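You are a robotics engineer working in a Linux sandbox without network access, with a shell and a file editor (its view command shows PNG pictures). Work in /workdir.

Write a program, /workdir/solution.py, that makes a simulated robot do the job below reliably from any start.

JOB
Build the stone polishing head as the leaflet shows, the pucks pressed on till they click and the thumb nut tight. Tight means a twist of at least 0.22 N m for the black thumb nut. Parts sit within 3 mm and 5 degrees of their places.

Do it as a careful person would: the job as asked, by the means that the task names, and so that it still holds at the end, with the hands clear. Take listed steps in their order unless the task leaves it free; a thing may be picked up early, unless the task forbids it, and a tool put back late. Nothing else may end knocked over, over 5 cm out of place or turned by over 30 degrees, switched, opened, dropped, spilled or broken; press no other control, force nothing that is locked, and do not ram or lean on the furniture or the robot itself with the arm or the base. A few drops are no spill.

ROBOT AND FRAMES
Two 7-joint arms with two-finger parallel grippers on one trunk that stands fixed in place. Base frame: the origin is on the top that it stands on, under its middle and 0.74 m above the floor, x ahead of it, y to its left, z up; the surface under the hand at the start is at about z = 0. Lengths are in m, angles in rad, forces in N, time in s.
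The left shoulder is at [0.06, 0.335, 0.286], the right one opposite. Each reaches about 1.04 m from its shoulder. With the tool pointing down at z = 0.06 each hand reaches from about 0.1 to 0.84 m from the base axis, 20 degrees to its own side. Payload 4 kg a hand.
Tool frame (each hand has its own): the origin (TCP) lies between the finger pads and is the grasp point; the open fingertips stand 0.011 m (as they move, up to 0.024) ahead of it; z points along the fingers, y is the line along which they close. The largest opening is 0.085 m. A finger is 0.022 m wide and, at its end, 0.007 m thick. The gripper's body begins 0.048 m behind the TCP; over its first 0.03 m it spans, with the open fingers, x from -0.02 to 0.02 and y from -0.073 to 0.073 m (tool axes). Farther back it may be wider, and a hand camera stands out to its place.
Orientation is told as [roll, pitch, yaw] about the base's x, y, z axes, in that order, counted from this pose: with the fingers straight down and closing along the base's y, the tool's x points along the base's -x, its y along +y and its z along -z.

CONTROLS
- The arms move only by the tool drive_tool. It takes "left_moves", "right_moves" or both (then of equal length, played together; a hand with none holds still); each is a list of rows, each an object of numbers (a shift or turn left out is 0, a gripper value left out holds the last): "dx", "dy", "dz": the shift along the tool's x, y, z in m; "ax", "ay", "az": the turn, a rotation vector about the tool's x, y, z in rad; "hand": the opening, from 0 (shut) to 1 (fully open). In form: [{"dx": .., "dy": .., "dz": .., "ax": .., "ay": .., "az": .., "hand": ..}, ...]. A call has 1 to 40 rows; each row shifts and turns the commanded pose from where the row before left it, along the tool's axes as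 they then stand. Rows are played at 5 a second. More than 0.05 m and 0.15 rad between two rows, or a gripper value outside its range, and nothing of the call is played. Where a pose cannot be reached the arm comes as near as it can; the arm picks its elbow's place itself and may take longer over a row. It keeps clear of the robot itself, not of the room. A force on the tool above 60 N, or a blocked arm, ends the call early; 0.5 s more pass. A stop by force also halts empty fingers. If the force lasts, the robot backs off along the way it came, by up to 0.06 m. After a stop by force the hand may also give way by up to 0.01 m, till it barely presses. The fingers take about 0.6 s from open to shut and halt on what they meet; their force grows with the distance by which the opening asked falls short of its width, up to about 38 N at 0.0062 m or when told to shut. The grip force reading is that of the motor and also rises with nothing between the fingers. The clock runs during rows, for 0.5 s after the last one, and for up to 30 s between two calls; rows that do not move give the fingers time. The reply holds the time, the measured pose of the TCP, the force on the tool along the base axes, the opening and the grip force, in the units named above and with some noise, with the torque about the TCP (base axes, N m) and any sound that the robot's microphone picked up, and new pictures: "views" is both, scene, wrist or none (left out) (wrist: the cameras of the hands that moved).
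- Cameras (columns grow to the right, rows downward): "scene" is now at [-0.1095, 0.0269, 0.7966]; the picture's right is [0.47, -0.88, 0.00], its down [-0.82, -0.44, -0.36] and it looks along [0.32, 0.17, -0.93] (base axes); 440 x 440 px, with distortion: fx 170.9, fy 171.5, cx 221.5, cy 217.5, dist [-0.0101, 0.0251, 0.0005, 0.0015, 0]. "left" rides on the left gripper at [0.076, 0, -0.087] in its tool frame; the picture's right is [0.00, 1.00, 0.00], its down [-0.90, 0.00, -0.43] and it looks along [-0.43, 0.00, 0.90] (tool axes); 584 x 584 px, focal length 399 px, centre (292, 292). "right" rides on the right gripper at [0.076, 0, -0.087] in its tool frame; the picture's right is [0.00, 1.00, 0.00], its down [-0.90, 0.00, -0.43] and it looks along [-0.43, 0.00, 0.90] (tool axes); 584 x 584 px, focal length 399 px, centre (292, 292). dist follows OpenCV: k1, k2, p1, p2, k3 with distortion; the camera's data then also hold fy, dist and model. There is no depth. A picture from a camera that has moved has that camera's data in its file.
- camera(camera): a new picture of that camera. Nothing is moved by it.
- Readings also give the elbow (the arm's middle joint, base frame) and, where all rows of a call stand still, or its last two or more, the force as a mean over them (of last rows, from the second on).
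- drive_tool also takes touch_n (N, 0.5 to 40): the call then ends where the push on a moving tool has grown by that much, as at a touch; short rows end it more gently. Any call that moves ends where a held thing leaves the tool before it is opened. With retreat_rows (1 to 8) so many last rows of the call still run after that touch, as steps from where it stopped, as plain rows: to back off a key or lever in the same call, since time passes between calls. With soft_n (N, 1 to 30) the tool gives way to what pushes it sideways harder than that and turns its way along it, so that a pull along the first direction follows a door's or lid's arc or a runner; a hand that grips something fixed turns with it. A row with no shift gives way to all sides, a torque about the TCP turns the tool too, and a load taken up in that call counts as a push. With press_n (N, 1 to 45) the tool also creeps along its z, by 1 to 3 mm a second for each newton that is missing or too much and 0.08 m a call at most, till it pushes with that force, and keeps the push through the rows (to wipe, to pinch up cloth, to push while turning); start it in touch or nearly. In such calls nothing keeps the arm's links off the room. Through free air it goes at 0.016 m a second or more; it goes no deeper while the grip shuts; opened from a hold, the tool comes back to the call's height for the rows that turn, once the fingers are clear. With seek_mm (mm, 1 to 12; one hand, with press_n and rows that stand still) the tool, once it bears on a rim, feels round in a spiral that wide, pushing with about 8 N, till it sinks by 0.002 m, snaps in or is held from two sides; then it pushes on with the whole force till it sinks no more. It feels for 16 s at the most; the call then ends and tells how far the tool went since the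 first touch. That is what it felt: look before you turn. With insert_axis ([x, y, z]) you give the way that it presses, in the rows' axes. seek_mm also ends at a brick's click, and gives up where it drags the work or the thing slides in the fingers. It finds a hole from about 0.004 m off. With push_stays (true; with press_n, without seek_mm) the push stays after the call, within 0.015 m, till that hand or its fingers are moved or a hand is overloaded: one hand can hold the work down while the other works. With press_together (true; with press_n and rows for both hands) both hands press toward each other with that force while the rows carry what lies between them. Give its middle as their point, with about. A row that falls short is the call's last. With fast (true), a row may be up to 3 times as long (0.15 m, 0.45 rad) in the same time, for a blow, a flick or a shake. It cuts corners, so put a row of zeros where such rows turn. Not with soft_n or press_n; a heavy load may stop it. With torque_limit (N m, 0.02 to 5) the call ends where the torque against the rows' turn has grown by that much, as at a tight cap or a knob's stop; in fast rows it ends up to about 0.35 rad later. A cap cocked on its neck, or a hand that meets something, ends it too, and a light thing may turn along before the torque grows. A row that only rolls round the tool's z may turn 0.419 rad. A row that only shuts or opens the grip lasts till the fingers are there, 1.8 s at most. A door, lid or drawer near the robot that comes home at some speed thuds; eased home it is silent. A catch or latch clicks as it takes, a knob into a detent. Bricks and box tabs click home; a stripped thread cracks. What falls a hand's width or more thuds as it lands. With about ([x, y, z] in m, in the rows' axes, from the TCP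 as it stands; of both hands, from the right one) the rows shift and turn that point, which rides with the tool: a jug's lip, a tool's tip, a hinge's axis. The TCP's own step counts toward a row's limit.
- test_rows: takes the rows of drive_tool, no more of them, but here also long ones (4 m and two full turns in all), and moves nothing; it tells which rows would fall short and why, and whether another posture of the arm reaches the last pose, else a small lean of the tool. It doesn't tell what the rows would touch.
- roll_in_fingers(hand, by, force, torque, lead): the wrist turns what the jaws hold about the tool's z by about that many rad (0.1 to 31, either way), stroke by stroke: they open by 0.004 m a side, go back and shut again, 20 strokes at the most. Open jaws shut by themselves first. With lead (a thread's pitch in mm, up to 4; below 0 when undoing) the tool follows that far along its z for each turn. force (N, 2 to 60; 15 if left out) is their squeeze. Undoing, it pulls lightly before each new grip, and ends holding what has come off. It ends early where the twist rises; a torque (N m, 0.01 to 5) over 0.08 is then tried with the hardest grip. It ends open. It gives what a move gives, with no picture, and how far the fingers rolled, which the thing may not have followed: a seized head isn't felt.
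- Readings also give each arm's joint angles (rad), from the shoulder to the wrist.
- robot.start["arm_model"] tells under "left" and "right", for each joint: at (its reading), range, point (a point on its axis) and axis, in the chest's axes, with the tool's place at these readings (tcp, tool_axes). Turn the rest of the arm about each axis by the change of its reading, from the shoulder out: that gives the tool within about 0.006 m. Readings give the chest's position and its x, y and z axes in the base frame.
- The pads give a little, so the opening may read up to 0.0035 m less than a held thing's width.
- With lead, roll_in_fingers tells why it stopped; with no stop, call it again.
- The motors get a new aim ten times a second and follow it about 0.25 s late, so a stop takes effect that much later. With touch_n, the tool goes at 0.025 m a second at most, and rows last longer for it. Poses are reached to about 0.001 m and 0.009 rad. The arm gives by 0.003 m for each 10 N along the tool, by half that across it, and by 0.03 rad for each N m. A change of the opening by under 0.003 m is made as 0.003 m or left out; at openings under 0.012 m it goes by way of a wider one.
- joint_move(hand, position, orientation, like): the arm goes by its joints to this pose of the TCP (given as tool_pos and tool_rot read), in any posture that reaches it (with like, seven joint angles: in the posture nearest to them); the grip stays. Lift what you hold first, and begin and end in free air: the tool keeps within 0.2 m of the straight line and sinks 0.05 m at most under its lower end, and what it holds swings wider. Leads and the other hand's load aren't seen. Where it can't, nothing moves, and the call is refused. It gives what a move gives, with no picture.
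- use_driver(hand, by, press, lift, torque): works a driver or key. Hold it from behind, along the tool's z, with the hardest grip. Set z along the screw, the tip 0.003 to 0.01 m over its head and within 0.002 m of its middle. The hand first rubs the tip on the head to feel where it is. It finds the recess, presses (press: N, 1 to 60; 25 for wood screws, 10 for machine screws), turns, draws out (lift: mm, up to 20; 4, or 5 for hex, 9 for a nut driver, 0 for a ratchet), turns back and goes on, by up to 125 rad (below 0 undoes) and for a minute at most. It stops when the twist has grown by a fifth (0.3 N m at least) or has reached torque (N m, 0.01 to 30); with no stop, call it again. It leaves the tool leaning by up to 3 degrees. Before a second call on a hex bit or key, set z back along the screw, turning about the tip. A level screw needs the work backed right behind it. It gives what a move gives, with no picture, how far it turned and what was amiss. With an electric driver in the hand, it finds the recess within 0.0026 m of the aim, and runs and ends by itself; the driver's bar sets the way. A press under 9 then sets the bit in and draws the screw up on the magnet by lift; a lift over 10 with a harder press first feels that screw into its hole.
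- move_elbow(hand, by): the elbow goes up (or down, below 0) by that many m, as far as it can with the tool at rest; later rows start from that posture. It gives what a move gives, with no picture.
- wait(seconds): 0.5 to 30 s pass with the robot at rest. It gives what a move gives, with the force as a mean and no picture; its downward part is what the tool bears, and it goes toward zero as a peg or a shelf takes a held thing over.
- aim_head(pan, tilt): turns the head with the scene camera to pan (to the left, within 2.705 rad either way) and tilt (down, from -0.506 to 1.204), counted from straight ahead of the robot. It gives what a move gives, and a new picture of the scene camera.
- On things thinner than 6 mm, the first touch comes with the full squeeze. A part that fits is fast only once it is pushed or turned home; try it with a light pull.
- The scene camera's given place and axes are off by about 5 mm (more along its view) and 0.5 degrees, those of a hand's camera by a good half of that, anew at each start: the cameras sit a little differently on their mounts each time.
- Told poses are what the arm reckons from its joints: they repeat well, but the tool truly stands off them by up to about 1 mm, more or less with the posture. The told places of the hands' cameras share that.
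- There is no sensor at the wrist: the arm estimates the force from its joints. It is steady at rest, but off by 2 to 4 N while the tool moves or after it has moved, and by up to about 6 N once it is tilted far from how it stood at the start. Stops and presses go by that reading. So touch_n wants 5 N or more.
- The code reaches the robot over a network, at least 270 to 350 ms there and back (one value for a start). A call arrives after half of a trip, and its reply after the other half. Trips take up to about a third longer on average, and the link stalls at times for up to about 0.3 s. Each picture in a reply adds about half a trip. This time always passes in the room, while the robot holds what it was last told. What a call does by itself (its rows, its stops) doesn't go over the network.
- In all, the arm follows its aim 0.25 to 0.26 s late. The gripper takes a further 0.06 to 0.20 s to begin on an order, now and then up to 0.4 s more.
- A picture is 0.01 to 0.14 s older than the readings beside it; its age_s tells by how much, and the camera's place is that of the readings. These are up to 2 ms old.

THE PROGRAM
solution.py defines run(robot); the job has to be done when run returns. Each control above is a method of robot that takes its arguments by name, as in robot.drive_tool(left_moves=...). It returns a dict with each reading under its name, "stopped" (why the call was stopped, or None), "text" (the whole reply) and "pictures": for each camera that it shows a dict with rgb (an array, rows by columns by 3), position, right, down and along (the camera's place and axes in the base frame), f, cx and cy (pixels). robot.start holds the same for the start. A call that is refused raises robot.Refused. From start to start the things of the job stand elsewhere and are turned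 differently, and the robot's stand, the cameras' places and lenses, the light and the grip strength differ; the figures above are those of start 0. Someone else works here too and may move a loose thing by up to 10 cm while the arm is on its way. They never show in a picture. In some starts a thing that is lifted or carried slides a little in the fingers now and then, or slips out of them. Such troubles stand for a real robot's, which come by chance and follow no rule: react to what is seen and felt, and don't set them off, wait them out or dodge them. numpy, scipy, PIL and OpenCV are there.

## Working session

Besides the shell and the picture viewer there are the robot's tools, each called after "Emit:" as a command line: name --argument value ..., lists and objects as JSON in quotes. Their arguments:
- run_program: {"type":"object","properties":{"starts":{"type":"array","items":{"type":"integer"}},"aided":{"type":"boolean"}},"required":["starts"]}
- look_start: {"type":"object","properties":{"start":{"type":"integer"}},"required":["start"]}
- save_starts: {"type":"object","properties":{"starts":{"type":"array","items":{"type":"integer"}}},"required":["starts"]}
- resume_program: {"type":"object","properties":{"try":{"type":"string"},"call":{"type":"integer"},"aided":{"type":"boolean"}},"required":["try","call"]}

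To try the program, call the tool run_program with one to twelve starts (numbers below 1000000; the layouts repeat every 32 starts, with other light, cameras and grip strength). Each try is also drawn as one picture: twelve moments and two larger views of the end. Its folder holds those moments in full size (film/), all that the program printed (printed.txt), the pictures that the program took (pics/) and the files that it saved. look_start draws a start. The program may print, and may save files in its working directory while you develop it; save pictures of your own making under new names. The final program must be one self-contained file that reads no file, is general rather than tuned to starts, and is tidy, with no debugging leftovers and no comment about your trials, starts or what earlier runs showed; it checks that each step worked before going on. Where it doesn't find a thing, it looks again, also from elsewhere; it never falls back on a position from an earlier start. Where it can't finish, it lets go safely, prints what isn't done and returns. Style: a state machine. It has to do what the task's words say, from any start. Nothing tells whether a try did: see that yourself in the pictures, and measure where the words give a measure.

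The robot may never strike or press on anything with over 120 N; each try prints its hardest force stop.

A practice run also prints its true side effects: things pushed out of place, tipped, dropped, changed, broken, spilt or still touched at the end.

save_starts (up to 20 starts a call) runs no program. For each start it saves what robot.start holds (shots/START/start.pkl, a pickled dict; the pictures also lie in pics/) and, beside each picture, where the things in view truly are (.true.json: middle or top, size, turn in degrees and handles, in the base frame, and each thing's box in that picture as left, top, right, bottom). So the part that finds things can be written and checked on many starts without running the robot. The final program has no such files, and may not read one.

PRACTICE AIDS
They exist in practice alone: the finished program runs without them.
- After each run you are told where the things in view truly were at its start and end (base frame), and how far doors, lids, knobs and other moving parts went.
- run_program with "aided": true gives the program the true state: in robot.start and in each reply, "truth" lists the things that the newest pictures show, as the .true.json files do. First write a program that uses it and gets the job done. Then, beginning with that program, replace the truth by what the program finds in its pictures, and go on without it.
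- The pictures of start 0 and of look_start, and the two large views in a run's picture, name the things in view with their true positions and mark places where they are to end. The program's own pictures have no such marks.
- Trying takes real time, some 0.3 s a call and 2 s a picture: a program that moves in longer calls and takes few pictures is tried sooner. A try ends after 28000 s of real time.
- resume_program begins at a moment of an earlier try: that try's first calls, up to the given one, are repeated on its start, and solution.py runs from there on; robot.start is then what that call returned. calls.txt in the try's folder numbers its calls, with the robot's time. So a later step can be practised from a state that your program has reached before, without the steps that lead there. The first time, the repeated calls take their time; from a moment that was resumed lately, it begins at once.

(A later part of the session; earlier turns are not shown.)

Emit:
run_program --starts '[224,225,226,227,228,229,230,231,232,233,234,235]'

```text
start 224: the program ran to its end; ended at 962 s after 424 calls; force stops 0; side effects: none; picture: runs/031_start224/film.png
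truly, at the start (base frame, m): drive disc middle [0.3, 0.25, 0.022], turned -89.0 degrees; red cushion ring middle [0.405, 0.015, 0.005], turned 39.0 degrees; red cushion ring middle [0.094, 0.154, 0.005], turned 42.0 degrees; red cushion ring middle [0.218, -0.132, 0.005], turned 33.0 degrees; blue brush block middle [0.462, -0.109, 0.017], turned 128.0 degrees; blue brush block middle [0.096, 0.004, 0.017], turned 57.0 degrees; blue brush block middle [0.581, -0.152, 0.017], turned -154.0 degrees; brass clamp washer middle [0.37, -0.198, 0.005], turned -111.0 degrees; yellow splash ring middle [0.283, 0.508, 0.014], turned -82.0 degrees; green polishing puck middle [0.182, -0.014, 0.011], turned 93.0 degrees; green polishing puck middle [0.499, -0.005, 0.011], turned -142.0 degrees; green polishing puck middle [0.282, 0.015, 0.011], turned -166.0 degrees; black thumb nut middle [0.066, -0.127, 0.008], turned 76.0 degrees; polishing head leaflet middle [0.614, 0.303, 0.133], turned -71.0 degrees; blue lens middle [0.364, -0.425, 0.013], turned -90.0 degrees; white reflector middle [0.292, -0.425, 0.015], turned -90.0 degrees
truly, at the end (base frame, m): drive disc middle [0.299, 0.25, 0.022], turned -90.0 degrees; red cushion ring middle [0.264, 0.31, 0.023], turned 22.0 degrees; red cushion ring middle [0.37, 0.25, 0.023], turned -6.0 degrees; blue brush block middle [0.246, 0.25, 0.035], turned -179.0 degrees; blue brush block middle [0.327, 0.298, 0.035], turned 60.0 degrees; blue brush block middle [0.327, 0.203, 0.035], turned -60.0 degrees; brass clamp washer middle [0.3, 0.251, 0.028], turned -82.0 degrees; yellow splash ring middle [0.3, 0.25, 0.021], turned -122.0 degrees; green polishing puck middle [0.369, 0.251, 0.039], turned 83.0 degrees; green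 polishing puck middle [0.265, 0.189, 0.039], turned -114.0 degrees; green polishing puck middle [0.264, 0.31, 0.039], turned -155.0 degrees; black thumb nut middle [0.299, 0.25, 0.041], turned 69.0 degrees
approach: the brush block lies otherwise than it seemed
The polishing head is built.

start 225: the program ran to its end; ended at 1064 s after 474 calls; force stops 0; side effects: none; picture: runs/031_start225/film.png
truly, at the start (base frame, m): drive disc middle [0.295, 0.564, 0.022], turned -91.0 degrees; red cushion ring middle [0.518, 0.181, 0.005], turned -79.0 degrees; red cushion ring middle [0.374, 0.394, 0.005], turned -16.0 degrees; red cushion ring middle [0.156, 0.375, 0.005], turned -66.0 degrees; blue brush block middle [0.324, 0.23, 0.017], turned -137.0 degrees; blue brush block middle [0.154, 0.219, 0.017], turned 9.0 degrees; blue brush block middle [0.359, 0.072, 0.017], turned -149.0 degrees; brass clamp washer middle [0.057, 0.443, 0.005], turned 46.0 degrees; yellow splash ring middle [0.31, 0.837, 0.014], turned 13.0 degrees; green polishing puck middle [0.52, 0.323, 0.011], turned -168.0 degrees; green polishing puck middle [0.297, 0.37, 0.011], turned -72.0 degrees; green polishing puck middle [0.438, 0.298, 0.011], turned 72.0 degrees; black thumb nut middle [0.114, 0.062, 0.008], turned -95.0 degrees; polishing head leaflet middle [0.61, 0.64, 0.133], turned -90.0 degrees; blue lens middle [0.314, -0.075, 0.013], turned -90.0 degrees; white reflector middle [0.242, -0.075, 0.015], turned -90.0 degrees
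truly, at the end (base frame, m): drive disc middle [0.295, 0.565, 0.022], turned -91.0 degrees; red cushion ring middle [0.261, 0.626, 0.023], turned -29.0 degrees; red cushion ring middle [0.259, 0.505, 0.023], turned -26.0 degrees; blue brush block middle [0.321, 0.518, 0.035], turned -61.0 degrees; blue brush block middle [0.322, 0.612, 0.035], turned 59.0 degrees; blue brush block middle [0.24, 0.566, 0.035], turned 180.0 degrees; brass clamp washer middle [0.295, 0.565, 0.028], turned -15.0 degrees; yellow splash ring middle [0.294, 0.565, 0.021], turned 3.0 degrees; green polishing puck middle [0.365, 0.564, 0.039], turned -129.0 degrees; green polishing puck middle [0.259, 0.505, 0.039], turned -42.0 degrees; green polishing puck middle [0.26, 0.626, 0.039], turned 132.0 degrees; black thumb nut middle [0.295, 0.565, 0.041], turned 101.0 degrees
approach: there is no room for this hold on the washer
The polishing head is built.

start 226: the program ran to its end; ended at 1025 s after 435 calls; force stops 0; side effects: none; picture: runs/031_start226/film.png
truly, at the start (base frame, m): drive disc middle [0.486, 0.104, 0.022], turned 94.0 degrees; red cushion ring middle [0.257, -0.137, 0.005], turned -43.0 degrees; red cushion ring middle [0.309, 0.278, 0.005], turned -75.0 degrees; red cushion ring middle [0.184, 0.255, 0.005], turned -74.0 degrees; blue brush block middle [0.299, 0.005, 0.017], turned -6.0 degrees; blue brush block middle [0.373, -0.098, 0.017], turned -109.0 degrees; blue brush block middle [0.166, 0.025, 0.017], turned -159.0 degrees; brass clamp washer middle [0.046, 0.124, 0.005], turned -26.0 degrees; yellow splash ring middle [0.735, 0.133, 0.014], turned -174.0 degrees; green polishing puck middle [0.605, -0.086, 0.011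], turned -94.0 degrees; green polishing puck middle [0.474, -0.116, 0.011], turned 135.0 degrees; green polishing puck middle [0.282, 0.079, 0.011], turned -61.0 degrees; black thumb nut middle [0.137, 0.107, 0.008], turned -29.0 degrees; polishing head leaflet middle [0.537, -0.31, 0.133], turned -173.0 degrees
truly, at the end (base frame, m): drive disc middle [0.487, 0.105, 0.022], turned 94.0 degrees; red cushion ring middle [0.518, 0.168, 0.023], turned -19.0 degrees; blue brush block middle [0.542, 0.109, 0.035], turned 4.0 degrees; blue brush block middle [0.462, 0.057, 0.035], turned -116.0 degrees; blue brush block middle [0.456, 0.151, 0.035], turned 124.0 degrees; brass clamp washer middle [0.486, 0.106, 0.028], turned -134.0 degrees; yellow splash ring middle [0.488, 0.106, 0.021], turned 79.0 degrees; green polishing puck middle [0.518, 0.168, 0.039], turned -68.0 degrees; green polishing puck middle [0.526, 0.047, 0.039], turned 149.0 degrees; green polishing puck middle [0.417, 0.101, 0.039], turned -68.0 degrees; black thumb nut middle [0.487, 0.105, 0.041], turned -34.0 degrees
The polishing head is built.

start 227: the program ran to its end; ended at 985 s after 417 calls; force stops 0; side effects: none; picture: runs/031_start227/film.png
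truly, at the start (base frame, m): drive disc middle [0.323, 0.149, 0.022], turned -85.0 degrees; red cushion ring middle [0.138, -0.234, 0.005], turned 39.0 degrees; red cushion ring middle [0.48, -0.285, 0.005], turned -49.0 degrees; red cushion ring middle [0.124, 0.102, 0.005], turned 8.0 degrees; blue brush block middle [0.254, -0.166, 0.017], turned -68.0 degrees; blue brush block middle [0.329, -0.268, 0.017], turned -179.0 degrees; blue brush block middle [0.342, -0.347, 0.017], turned 71.0 degrees; brass clamp washer middle [0.522, -0.093, 0.005], turned 163.0 degrees; yellow splash ring middle [0.322, 0.429, 0.014], turned 164.0 degrees; green polishing puck middle [0.422, -0.067, 0.011], turned -107.0 degrees; green polishing puck middle [0.365, -0.207, 0.011], turned -98.0 degrees; green polishing puck middle [0.164, -0.081, 0.011], turned 124.0 degrees; black thumb nut middle [0.463, -0.401, 0.008], turned 74.0 degrees; polishing head leaflet middle [0.635, 0.212, 0.133], turned -100.0 degrees; blue lens middle [0.364, -0.525, 0.013], turned -90.0 degrees; white reflector middle [0.292, -0.525, 0.015], turned -90.0 degrees
truly, at the end (base frame, m): drive disc middle [0.323, 0.15, 0.022], turned -85.0 degrees; red cushion ring middle [0.393, 0.157, 0.023], turned -15.0 degrees; red cushion ring middle [0.282, 0.207, 0.023], turned -24.0 degrees; blue brush block middle [0.354, 0.105, 0.035], turned -54.0 degrees; blue brush block middle [0.269, 0.145, 0.035], turned -175.0 degrees; blue brush block middle [0.345, 0.201, 0.035], turned 65.0 degrees; brass clamp washer middle [0.323, 0.151, 0.028], turned 170.0 degrees; yellow splash ring middle [0.322, 0.151, 0.021], turned 80.0 degrees; green polishing puck middle [0.392, 0.157, 0.039], turned -81.0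 degrees; green polishing puck middle [0.294, 0.087, 0.039], turned -83.0 degrees; green polishing puck middle [0.282, 0.207, 0.039], turned 179.0 degrees; black thumb nut middle [0.323, 0.15, 0.041], turned 141.0 degrees
The polishing head is built.

start 228: the program ran to its end; ended at 1044 s after 456 calls; force stops 0; side effects: none; picture: runs/031_start228/film.png
truly, at the start (base frame, m): drive disc middle [0.335, 0.373, 0.022], turned 98.0 degrees; red cushion ring middle [0.153, -0.036, 0.005], turned -126.0 degrees; red cushion ring middle [0.045, 0.149, 0.005], turned -92.0 degrees; red cushion ring middle [0.119, 0.117, 0.005], turned 126.0 degrees; blue brush block middle [0.358, 0.196, 0.017], turned 127.0 degrees; blue brush block middle [0.226, 0.114, 0.017], turned -74.0 degrees; blue brush block middle [0.485, -0.059, 0.017], turned 119.0 degrees; brass clamp washer middle [0.253, -0.036, 0.005], turned 143.0 degrees; yellow splash ring middle [0.332, 0.625, 0.014], turned 93.0 degrees; green polishing puck middle [0.156, 0.3, 0.011], turned -24.0 degrees; green polishing puck middle [0.433, 0.095, 0.011], turned -108.0 degrees; green polishing puck middle [0.334, 0.102, 0.011], turned -167.0 degrees; black thumb nut middle [0.4, -0.003, 0.008], turned -66.0 degrees; polishing head leaflet middle [0.622, 0.222, 0.133], turned -78.0 degrees
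truly, at the end (base frame, m): drive disc middle [0.334, 0.372, 0.022], turned 97.0 degrees; red cushion ring middle [0.361, 0.436, 0.023], turned -72.0 degrees; red cushion ring middle [0.263, 0.363, 0.023], turned -175.0 degrees; blue brush block middle [0.313, 0.322, 0.035], turned -113.0 degrees; blue brush block middle [0.387, 0.379, 0.035], turned 7.0 degrees; blue brush block middle [0.301, 0.416, 0.035], turned 127.0 degrees; brass clamp washer middle [0.334, 0.372, 0.028], turned -150.0 degrees; yellow splash ring middle [0.333, 0.372, 0.021], turned 52.0 degrees; green polishing puck middle [0.361, 0.436, 0.039], turned 144.0 degrees; green polishing puck middle [0.376, 0.316, 0.039], turned -90.0 degrees; green polishing puck middle [0.264, 0.363, 0.039], turned -150.0 degrees; black thumb nut middle [0.334, 0.372, 0.041], turned -20.0 degrees
grasp: the cushion ring is not between the fingers
approach: the cushion ring is not where it was
The polishing head is built.

start 229: the program ran to its end; ended at 1105 s after 456 calls; force stops 0; side effects: none; picture: runs/031_start229/film.png
truly, at the start (base frame, m): drive disc middle [0.51, 0.05, 0.022], turned 94.0 degrees; red cushion ring middle [0.259, 0.127, 0.005], turned 45.0 degrees; red cushion ring middle [0.256, -0.065, 0.005], turned -4.0 degrees; red cushion ring middle [0.092, 0.047, 0.005], turned 7.0 degrees; blue brush block middle [0.235, 0.013, 0.017], turned -160.0 degrees; blue brush block middle [0.137, -0.045, 0.017], turned -142.0 degrees; blue brush block middle [0.222, 0.218, 0.017], turned -33.0 degrees; brass clamp washer middle [0.333, 0.037, 0.005], turned -17.0 degrees; yellow splash ring middle [0.795, 0.068, 0.014], turned -113.0 degrees; green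 polishing puck middle [0.348, 0.277, 0.011], turned -67.0 degrees; green polishing puck middle [0.034, 0.234, 0.011], turned -32.0 degrees; green polishing puck middle [0.025, -0.12, 0.011], turned 42.0 degrees; black thumb nut middle [0.153, -0.119, 0.008], turned -139.0 degrees; polishing head leaflet middle [0.533, -0.285, 0.133], turned 178.0 degrees
truly, at the end (base frame, m): drive disc middle [0.509, 0.05, 0.022], turned 94.0 degrees; red cushion ring middle [0.44, 0.045, 0.023], turned -30.0 degrees; blue brush block middle [0.479, 0.096, 0.035], turned 124.0 degrees; blue brush block middle [0.564, 0.053, 0.035], turned 4.0 degrees; blue brush block middle [0.486, 0.0, 0.035], turned -116.0 degrees; brass clamp washer middle [0.509, 0.05, 0.028], turned -33.0 degrees; yellow splash ring middle [0.509, 0.049, 0.021], turned -79.0 degrees; green polishing puck middle [0.44, 0.045, 0.039], turned -84.0 degrees; green polishing puck middle [0.54, 0.113, 0.039], turned 22.0 degrees; green polishing puck middle [0.548, -0.008, 0.039], turned 35.0 degrees; black thumb nut middle [0.509, 0.05, 0.041], turned -157.0 degrees
approach: the cushion ring is not where it was
The polishing head is built.

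start 230: the program ran to its end; ended at 1493 s after 734 calls; force stops 0; side effects: none; picture: runs/031_start230/film.png
truly, at the start (base frame, m): drive disc middle [0.232, 0.386, 0.022], turned -90.0 degrees; red cushion ring middle [0.482, 0.157, 0.005], turned -107.0 degrees; red cushion ring middle [0.105, 0.009, 0.005], turned -55.0 degrees; red cushion ring middle [0.204, 0.106, 0.005], turned -73.0 degrees; blue brush block middle [0.107, 0.202, 0.017], turned 65.0 degrees; blue brush block middle [0.377, 0.137, 0.017], turned -125.0 degrees; blue brush block middle [0.408, 0.329, 0.017], turned 93.0 degrees; brass clamp washer middle [0.169, -0.122, 0.005], turned 52.0 degrees; yellow splash ring middle [0.303, 0.652, 0.014], turned 0.0 degrees; green polishing puck middle [0.209, 0.201, 0.011], turned -66.0 degrees; green polishing puck middle [0.288, 0.01, 0.011], turned -30.0 degrees; green polishing puck middle [0.472, -0.034, 0.011], turned 18.0 degrees; black thumb nut middle [0.351, -0.129, 0.008], turned -20.0 degrees; polishing head leaflet middle [0.551, 0.423, 0.133], turned -94.0 degrees; blue lens middle [0.314, -0.275, 0.013], turned -90.0 degrees; white reflector middle [0.242, -0.275, 0.015], turned -90.0 degrees
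truly, at the end (base frame, m): drive disc middle [0.233, 0.385, 0.022], turned -90.0 degrees; red cushion ring middle [0.197, 0.326, 0.023], turned -157.0 degrees; red cushion ring middle [0.198, 0.447, 0.023], turned -6.0 degrees; red cushion ring middle [0.303, 0.385, 0.023], turned -5.0 degrees; blue brush block middle [0.259, 0.338, 0.035], turned -60.0 degrees; blue brush block middle [0.178, 0.385, 0.035], turned 179.0 degrees; blue brush block middle [0.261, 0.432, 0.035], turned 59.0 degrees; brass clamp washer middle [0.232, 0.385, 0.028], turned 162.0 degrees; yellow splash ring middle [0.233, 0.385, 0.021], turned -14.0 degrees; green polishing puck middle [0.198, 0.446, 0.039], turned 12.0 degrees; green polishing puck middle [0.197, 0.325, 0.039], turned -91.0 degrees; green polishing puck middle [0.303, 0.385, 0.039], turned 68.0 degrees; black thumb nut middle [0.233, 0.385, 0.041], turned 113.0 degrees
grasp: the brush block is not between the fingers
approach: the brush block is not where it was
retake: the brush block does not sit right
set_down: something lies under the brush block
insert: the splash ring did not go in
The polishing head is built.

start 231: the program ran to its end; ended at 1024 s after 450 calls; force stops 0; side effects: none; picture: runs/031_start231/film.png
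truly, at the start (base frame, m): drive disc middle [0.34, 0.583, 0.022], turned 179.0 degrees; red cushion ring middle [0.348, 0.212, 0.005], turned -167.0 degrees; red cushion ring middle [0.565, 0.185, 0.005], turned -114.0 degrees; red cushion ring middle [0.089, 0.237, 0.005], turned 149.0 degrees; blue brush block middle [0.235, 0.174, 0.017], turned -99.0 degrees; blue brush block middle [0.415, 0.39, 0.017], turned -47.0 degrees; brass clamp washer middle [0.129, 0.072, 0.005], turned 44.0 degrees; yellow splash ring middle [0.293, 0.833, 0.014], turned 95.0 degrees; green polishing puck middle [0.303, 0.372, 0.011], turned 153.0 degrees; green polishing puck middle [0.475, 0.166, 0.011], turned -46.0 degrees; green polishing puck middle [0.317, 0.055, 0.011], turned 82.0 degrees; black thumb nut middle [0.261, 0.254, 0.008], turned -79.0 degrees; blue lens middle [0.364, -0.125, 0.013], turned -90.0 degrees; white reflector middle [0.292, -0.125, 0.015], turned -90.0 degrees; parts rest middle [0.292, -0.125, 0.005], turned -90.0 degrees; polishing head leaflet middle [0.65, 0.553, 0.133], turned -81.0 degrees
truly, at the end (base frame, m): drive disc middle [0.341, 0.583, 0.022], turned 179.0 degrees; red cushion ring middle [0.402, 0.618, 0.023], turned -120.0 degrees; red cushion ring middle [0.339, 0.514, 0.023], turned -160.0 degrees; blue brush block middle [0.293, 0.557, 0.035], turned -151.0 degrees; blue brush block middle [0.342, 0.638, 0.035], turned 89.0 degrees; blue brush block middle [0.388, 0.555, 0.035], turned -31.0 degrees; brass clamp washer middle [0.341, 0.584, 0.028], turned -178.0 degrees; yellow splash ring middle [0.341, 0.584, 0.021], turned 74.0 degrees; green polishing puck middle [0.339, 0.513, 0.039], turned 171.0 degrees; green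 polishing puck middle [0.402, 0.617, 0.039], turned 13.0 degrees; green polishing puck middle [0.281, 0.62, 0.039], turned -180.0 degrees; black thumb nut middle [0.341, 0.583, 0.041], turned -21.0 degrees
The polishing head is built.

start 232: the program ran to its end; ended at 1048 s after 427 calls; force stops 0; side effects: none; picture: runs/031_start232/film.png
truly, at the start (base frame, m): drive disc middle [0.352, 0.214, 0.022], turned -84.0 degrees; red cushion ring middle [0.218, -0.006, 0.005], turned 171.0 degrees; red cushion ring middle [0.269, -0.178, 0.005], turned 174.0 degrees; red cushion ring middle [0.483, 0.035, 0.005], turned -55.0 degrees; blue brush block middle [0.331, 0.036, 0.017], turned 62.0 degrees; blue brush block middle [0.354, -0.192, 0.017], turned -81.0 degrees; blue brush block middle [0.472, -0.206, 0.017], turned -76.0 degrees; brass clamp washer middle [0.304, -0.09, 0.005], turned -70.0 degrees; yellow splash ring middle [0.295, 0.483, 0.014], turned -162.0 degrees; green polishing puck middle [0.104, 0.136, 0.011], turned -41.0 degrees; green polishing puck middle [0.408, 0.02, 0.011], turned -5.0 degrees; green polishing puck middle [0.114, -0.104, 0.011], turned 84.0 degrees; black thumb nut middle [0.198, -0.092, 0.008], turned -18.0 degrees; polishing head leaflet middle [0.646, 0.302, 0.133], turned -90.0 degrees
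truly, at the end (base frame, m): drive disc middle [0.352, 0.214, 0.022], turned -85.0 degrees; red cushion ring middle [0.312, 0.272, 0.023], turned 146.0 degrees; red cushion ring middle [0.324, 0.151, 0.023], turned -29.0 degrees; blue brush block middle [0.374, 0.264, 0.035], turned 65.0 degrees; blue brush block middle [0.298, 0.209, 0.035], turned -175.0 degrees; blue brush block middle [0.384, 0.17, 0.035], turned -55.0 degrees; brass clamp washer middle [0.352, 0.213, 0.028], turned -41.0 degrees; yellow splash ring middle [0.353, 0.213, 0.021], turned 164.0 degrees; green polishing puck middle [0.312, 0.271, 0.039], turned -46.0 degrees; green polishing puck middle [0.422, 0.221, 0.039], turned 1.0 degrees; green polishing puck middle [0.323, 0.151, 0.039], turned 70.0 degrees; black thumb nut middle [0.352, 0.214, 0.041], turned -25.0 degrees
The polishing head is built.

start 233: the program ran to its end; ended at 1096 s after 470 calls; force stops 0; side effects: none; picture: runs/031_start233/film.png
truly, at the start (base frame, m): drive disc middle [0.429, 0.229, 0.022], turned -121.0 degrees; red cushion ring middle [0.187, 0.152, 0.005], turned -26.0 degrees; red cushion ring middle [0.298, 0.36, 0.005], turned -105.0 degrees; red cushion ring middle [0.128, 0.202, 0.005], turned 71.0 degrees; blue brush block middle [0.215, -0.137, 0.017], turned -106.0 degrees; blue brush block middle [0.051, -0.114, 0.017], turned -105.0 degrees; blue brush block middle [0.345, -0.036, 0.017], turned 31.0 degrees; brass clamp washer middle [0.13, -0.218, 0.005], turned -68.0 degrees; yellow splash ring middle [0.627, 0.404, 0.014], turned 44.0 degrees; green polishing puck middle [0.29, 0.069, 0.011], turned 167.0 degrees; green polishing puck middle [0.228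, 0.015, 0.011], turned 138.0 degrees; green polishing puck middle [0.012, 0.205, 0.011], turned 155.0 degrees; black thumb nut middle [0.149, -0.023, 0.008], turned -119.0 degrees; polishing head leaflet middle [0.538, -0.054, 0.133], turned -134.0 degrees
truly, at the end (base frame, m): drive disc middle [0.429, 0.224, 0.022], turned -121.0 degrees; red cushion ring middle [0.367, 0.191, 0.023], turned -77.0 degrees; red cushion ring middle [0.431, 0.295, 0.023], turned -96.0 degrees; blue brush block middle [0.477, 0.251, 0.035], turned 29.0 degrees; blue brush block middle [0.428, 0.169, 0.035], turned -92.0 degrees; blue brush block middle [0.382, 0.253, 0.035], turned 148.0 degrees; brass clamp washer middle [0.429, 0.225, 0.028], turned -78.0 degrees; yellow splash ring middle [0.428, 0.224, 0.021], turned 13.0 degrees; green polishing puck middle [0.367, 0.191, 0.039], turned 165.0 degrees; green polishing puck middle [0.488, 0.188, 0.039], turned 128.0 degrees; green polishing puck middle [0.43, 0.294, 0.039], turned 73.0 degrees; black thumb nut middle [0.429, 0.224, 0.041], turned -102.0 degrees
grasp: the brush block is not between the fingers
approach: the brush block is not where it was
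carry: stopped in row 12 (left hand): the held thing left the tool; the commanded pose is now the measured one
The polishing head is built.

start 234: the program ran to its end; ended at 724 s after 276 calls; force stops 0; side effects: none; picture: runs/031_start234/film.png
truly, at the start (base frame, m): drive disc middle [0.291, 0.55, 0.022], turned -18.0 degrees; red cushion ring middle [0.082, 0.525, 0.005], turned -6.0 degrees; red cushion ring middle [0.29, 0.155, 0.005], turned -86.0 degrees; red cushion ring middle [0.429, 0.23, 0.005], turned -177.0 degrees; blue brush block middle [0.316, 0.334, 0.017], turned 104.0 degrees; blue brush block middle [0.389, 0.326, 0.017], turned -80.0 degrees; blue brush block middle [0.133, 0.237, 0.017], turned -34.0 degrees; brass clamp washer middle [0.332, 0.079, 0.005], turned 4.0 degrees; yellow splash ring middle [0.348, 0.85, 0.014], turned 108.0 degrees; green polishing puck middle [0.224, 0.328, 0.011], turned -180.0 degrees; green polishing puck middle [0.305, 0.225, 0.011], turned -3.0 degrees; green polishing puck middle [0.169, 0.091, 0.011], turned 99.0 degrees; black thumb nut middle [0.15, 0.158, 0.008], turned 169.0 degrees; polishing head leaflet middle [0.557, 0.479, 0.133], turned -90.0 degrees; blue lens middle [0.314, -0.125, 0.013], turned -90.0 degrees; white reflector middle [0.242, -0.125, 0.015], turned -90.0 degrees
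truly, at the end (base frame, m): drive disc middle [0.291, 0.55, 0.022], turned -18.0 degrees; red cushion ring middle [0.313, 0.616, 0.023], turned 36.0 degrees; blue brush block middle [0.321, 0.334, 0.017], turned 99.0 degrees; blue brush block middle [0.389, 0.326, 0.017], turned -80.0 degrees; blue brush block middle [0.133, 0.237, 0.017], turned -34.0 degrees; brass clamp washer middle [0.332, 0.079, 0.005], turned 4.0 degrees; yellow splash ring middle [0.348, 0.85, 0.014], turned 108.0 degrees; green polishing puck middle [0.233, 0.37, 0.011], turned 44.0 degrees; green polishing puck middle [0.222, 0.535, 0.039], turned 69.0 degrees; green polishing puck middle [0.338, 0.498, 0.039], turned -159.0 degrees; black thumb nut middle [0.15, 0.158, 0.008], turned 169.0 degrees
carry: stopped in row 5 (left hand): the held thing left the tool; the commanded pose is now the measured one
Not done: puck, brush block, brush block, brush block, washer, thumb nut, splash ring

start 235: the program ran to its end; ended at 1155 s after 505 calls; force stops 0; side effects: none; picture: runs/031_start235/film.png
truly, at the start (base frame, m): drive disc middle [0.244, 0.584, 0.022], turned -93.0 degrees; red cushion ring middle [-0.055, 0.382, 0.005], turned 86.0 degrees; red cushion ring middle [0.281, 0.425, 0.005], turned -88.0 degrees; red cushion ring middle [0.119, 0.213, 0.005], turned 23.0 degrees; blue brush block middle [0.359, 0.34, 0.017], turned -84.0 degrees; blue brush block middle [0.296, 0.138, 0.017], turned -79.0 degrees; blue brush block middle [0.328, 0.238, 0.017], turned -153.0 degrees; brass clamp washer middle [0.002, 0.467, 0.005], turned 61.0 degrees; yellow splash ring middle [0.189, 0.885, 0.014], turned 39.0 degrees; green polishing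 puck middle [0.23, 0.275, 0.011], turned 13.0 degrees; green polishing puck middle [0.211, 0.135, 0.011], turned -178.0 degrees; green polishing puck middle [0.176, 0.408, 0.011], turned 1.0 degrees; black thumb nut middle [0.257, 0.057, 0.008], turned -87.0 degrees; polishing head leaflet middle [0.576, 0.525, 0.133], turned -93.0 degrees; blue lens middle [0.314, -0.075, 0.013], turned -90.0 degrees; white reflector middle [0.242, -0.075, 0.015], turned -90.0 degrees
truly, at the end (base frame, m): drive disc middle [0.244, 0.583, 0.022], turned -93.0 degrees; red cushion ring middle [0.206, 0.525, 0.023], turned -61.0 degrees; red cushion ring middle [0.213, 0.646, 0.023], turned 150.0 degrees; blue brush block middle [0.19, 0.586, 0.035], turned 177.0 degrees; blue brush block middle [0.274, 0.629, 0.035], turned 56.0 degrees; blue brush block middle [0.269, 0.534, 0.035], turned -63.0 degrees; brass clamp washer middle [0.244, 0.583, 0.028], turned 9.0 degrees; yellow splash ring middle [0.244, 0.583, 0.021], turned 6.0 degrees; green polishing puck middle [0.212, 0.646, 0.039], turned 99.0 degrees; green polishing puck middle [0.314, 0.579, 0.039], turned -81.0 degrees; green polishing puck middle [0.206, 0.525, 0.039], turned 28.0 degrees; black thumb nut middle [0.244, 0.583, 0.041], turned 41.0 degrees
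approach: the brush block lies otherwise than it seemed
The polishing head is built.
```

View /workdir/runs/031_start234/film.png

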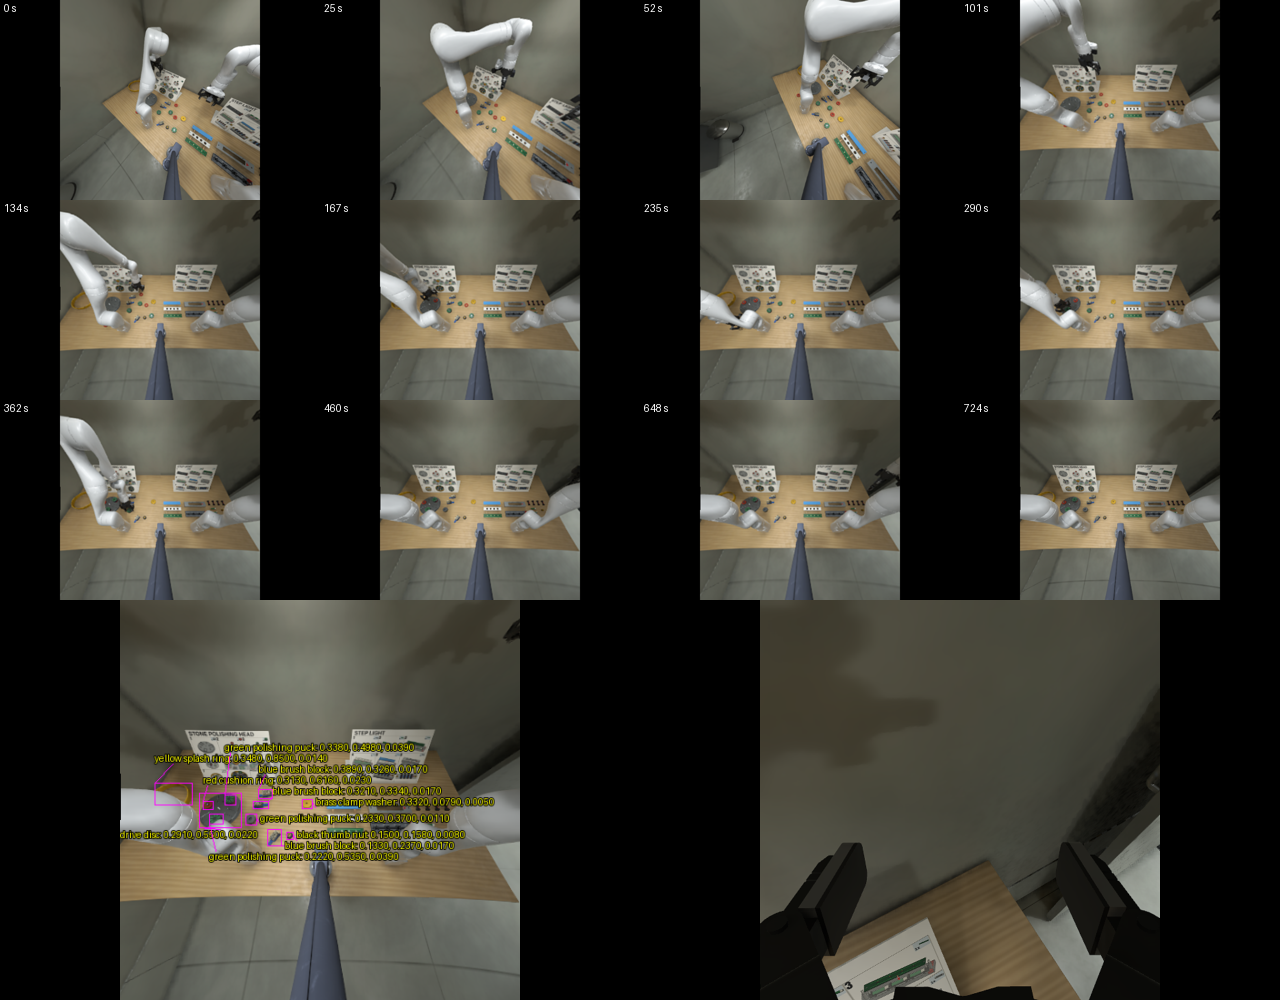

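```bash
cd /workdir && tail -75 runs/031_start234/calls.txt | cut -c1-200; ls runs/031_start234/pics | tail -60 | grep png | tr '\n' ' '; ls src; wc -l src/*
```

```text
202 470.3 s joint_move
203 471.3 s drive_tool
204 479.1 s joint_move
205 481.2 s joint_move
206 483.4 s joint_move
207 485.5 s joint_move
208 487.6 s joint_move
209 489.7 s joint_move
210 493.6 s joint_move
211 497.9 s joint_move
212 501.1 s joint_move
213 503.6 s joint_move
214 506.1 s joint_move
215 508.6 s joint_move
216 509.6 s drive_tool
217 516.5 s joint_move
218 517.5 s drive_tool
219 525.1 s joint_move
220 526.8 s joint_move
221 528.5 s joint_move
222 530.2 s joint_move
223 532.0 s drive_tool
224 539.2 s joint_move
225 541.5 s joint_move
226 543.8 s joint_move
227 546.1 s joint_move
228 548.3 s joint_move
229 550.6 s joint_move
230 551.7 s drive_tool
231 562.7 s joint_move
232 565.7 s joint_move
233 570.3 s joint_move
234 574.2 s joint_move
235 576.7 s joint_move
236 579.0 s joint_move
237 581.3 s joint_move
238 583.3 s joint_move
239 584.3 s drive_tool
240 591.7 s joint_move
241 593.9 s joint_move
242 596.1 s joint_move
243 598.6 s joint_move
244 601.0 s joint_move
245 603.2 s joint_move
246 604.2 s drive_tool
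247 615.6 s joint_move
248 618.1 s joint_move
249 620.5 s joint_move
250 623.0 s joint_move
251 625.4 s joint_move
252 627.9 s joint_move
253 630.4 s joint_move
254 632.8 s joint_move
255 635.3 s joint_move
256 636.3 s drive_tool
257 648.4 s joint_move
258 650.7 s joint_move
259 651.7 s drive_tool
260 663.6 s joint_move
261 665.8 s joint_move
262 666.9 s drive_tool
263 678.5 s joint_move
264 680.6 s joint_move
265 682.8 s joint_move
266 684.9 s joint_move
267 687.0 s joint_move
268 689.1 s joint_move
269 690.2 s drive_tool
270 700.5 s joint_move
271 702.2 s joint_move
272 703.3 s drive_tool
273 715.5 s joint_move
274 717.9 s joint_move
275 720.2 s joint_move
276 724.1 s joint_move
141_left.png 146_left.png 148_left.png 159_left.png 166_left.png 171_left.png 177_left.png 179_left.png 189_left.png 193_left.png 199_left.png 207_left.png 210_left.png 212_left.png 214_left.png 217_left.png 222_left.png 234_right.png 238_right.png 252_left.png 255_left.png 260_left.png 268_left.png 278_right.png 285_right.png 296_right.png 300_right.png 303_right.png 311_right.png 314_right.png a_model.py
b_vision.py
c_arm.py
d_table.py
e_plan.py
f_job.py
  331 src/a_model.py
  347 src/b_vision.py
  280 src/c_arm.py
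  243 src/d_table.py
  269 src/e_plan.py
  520 src/f_job.py
 1990 total
```

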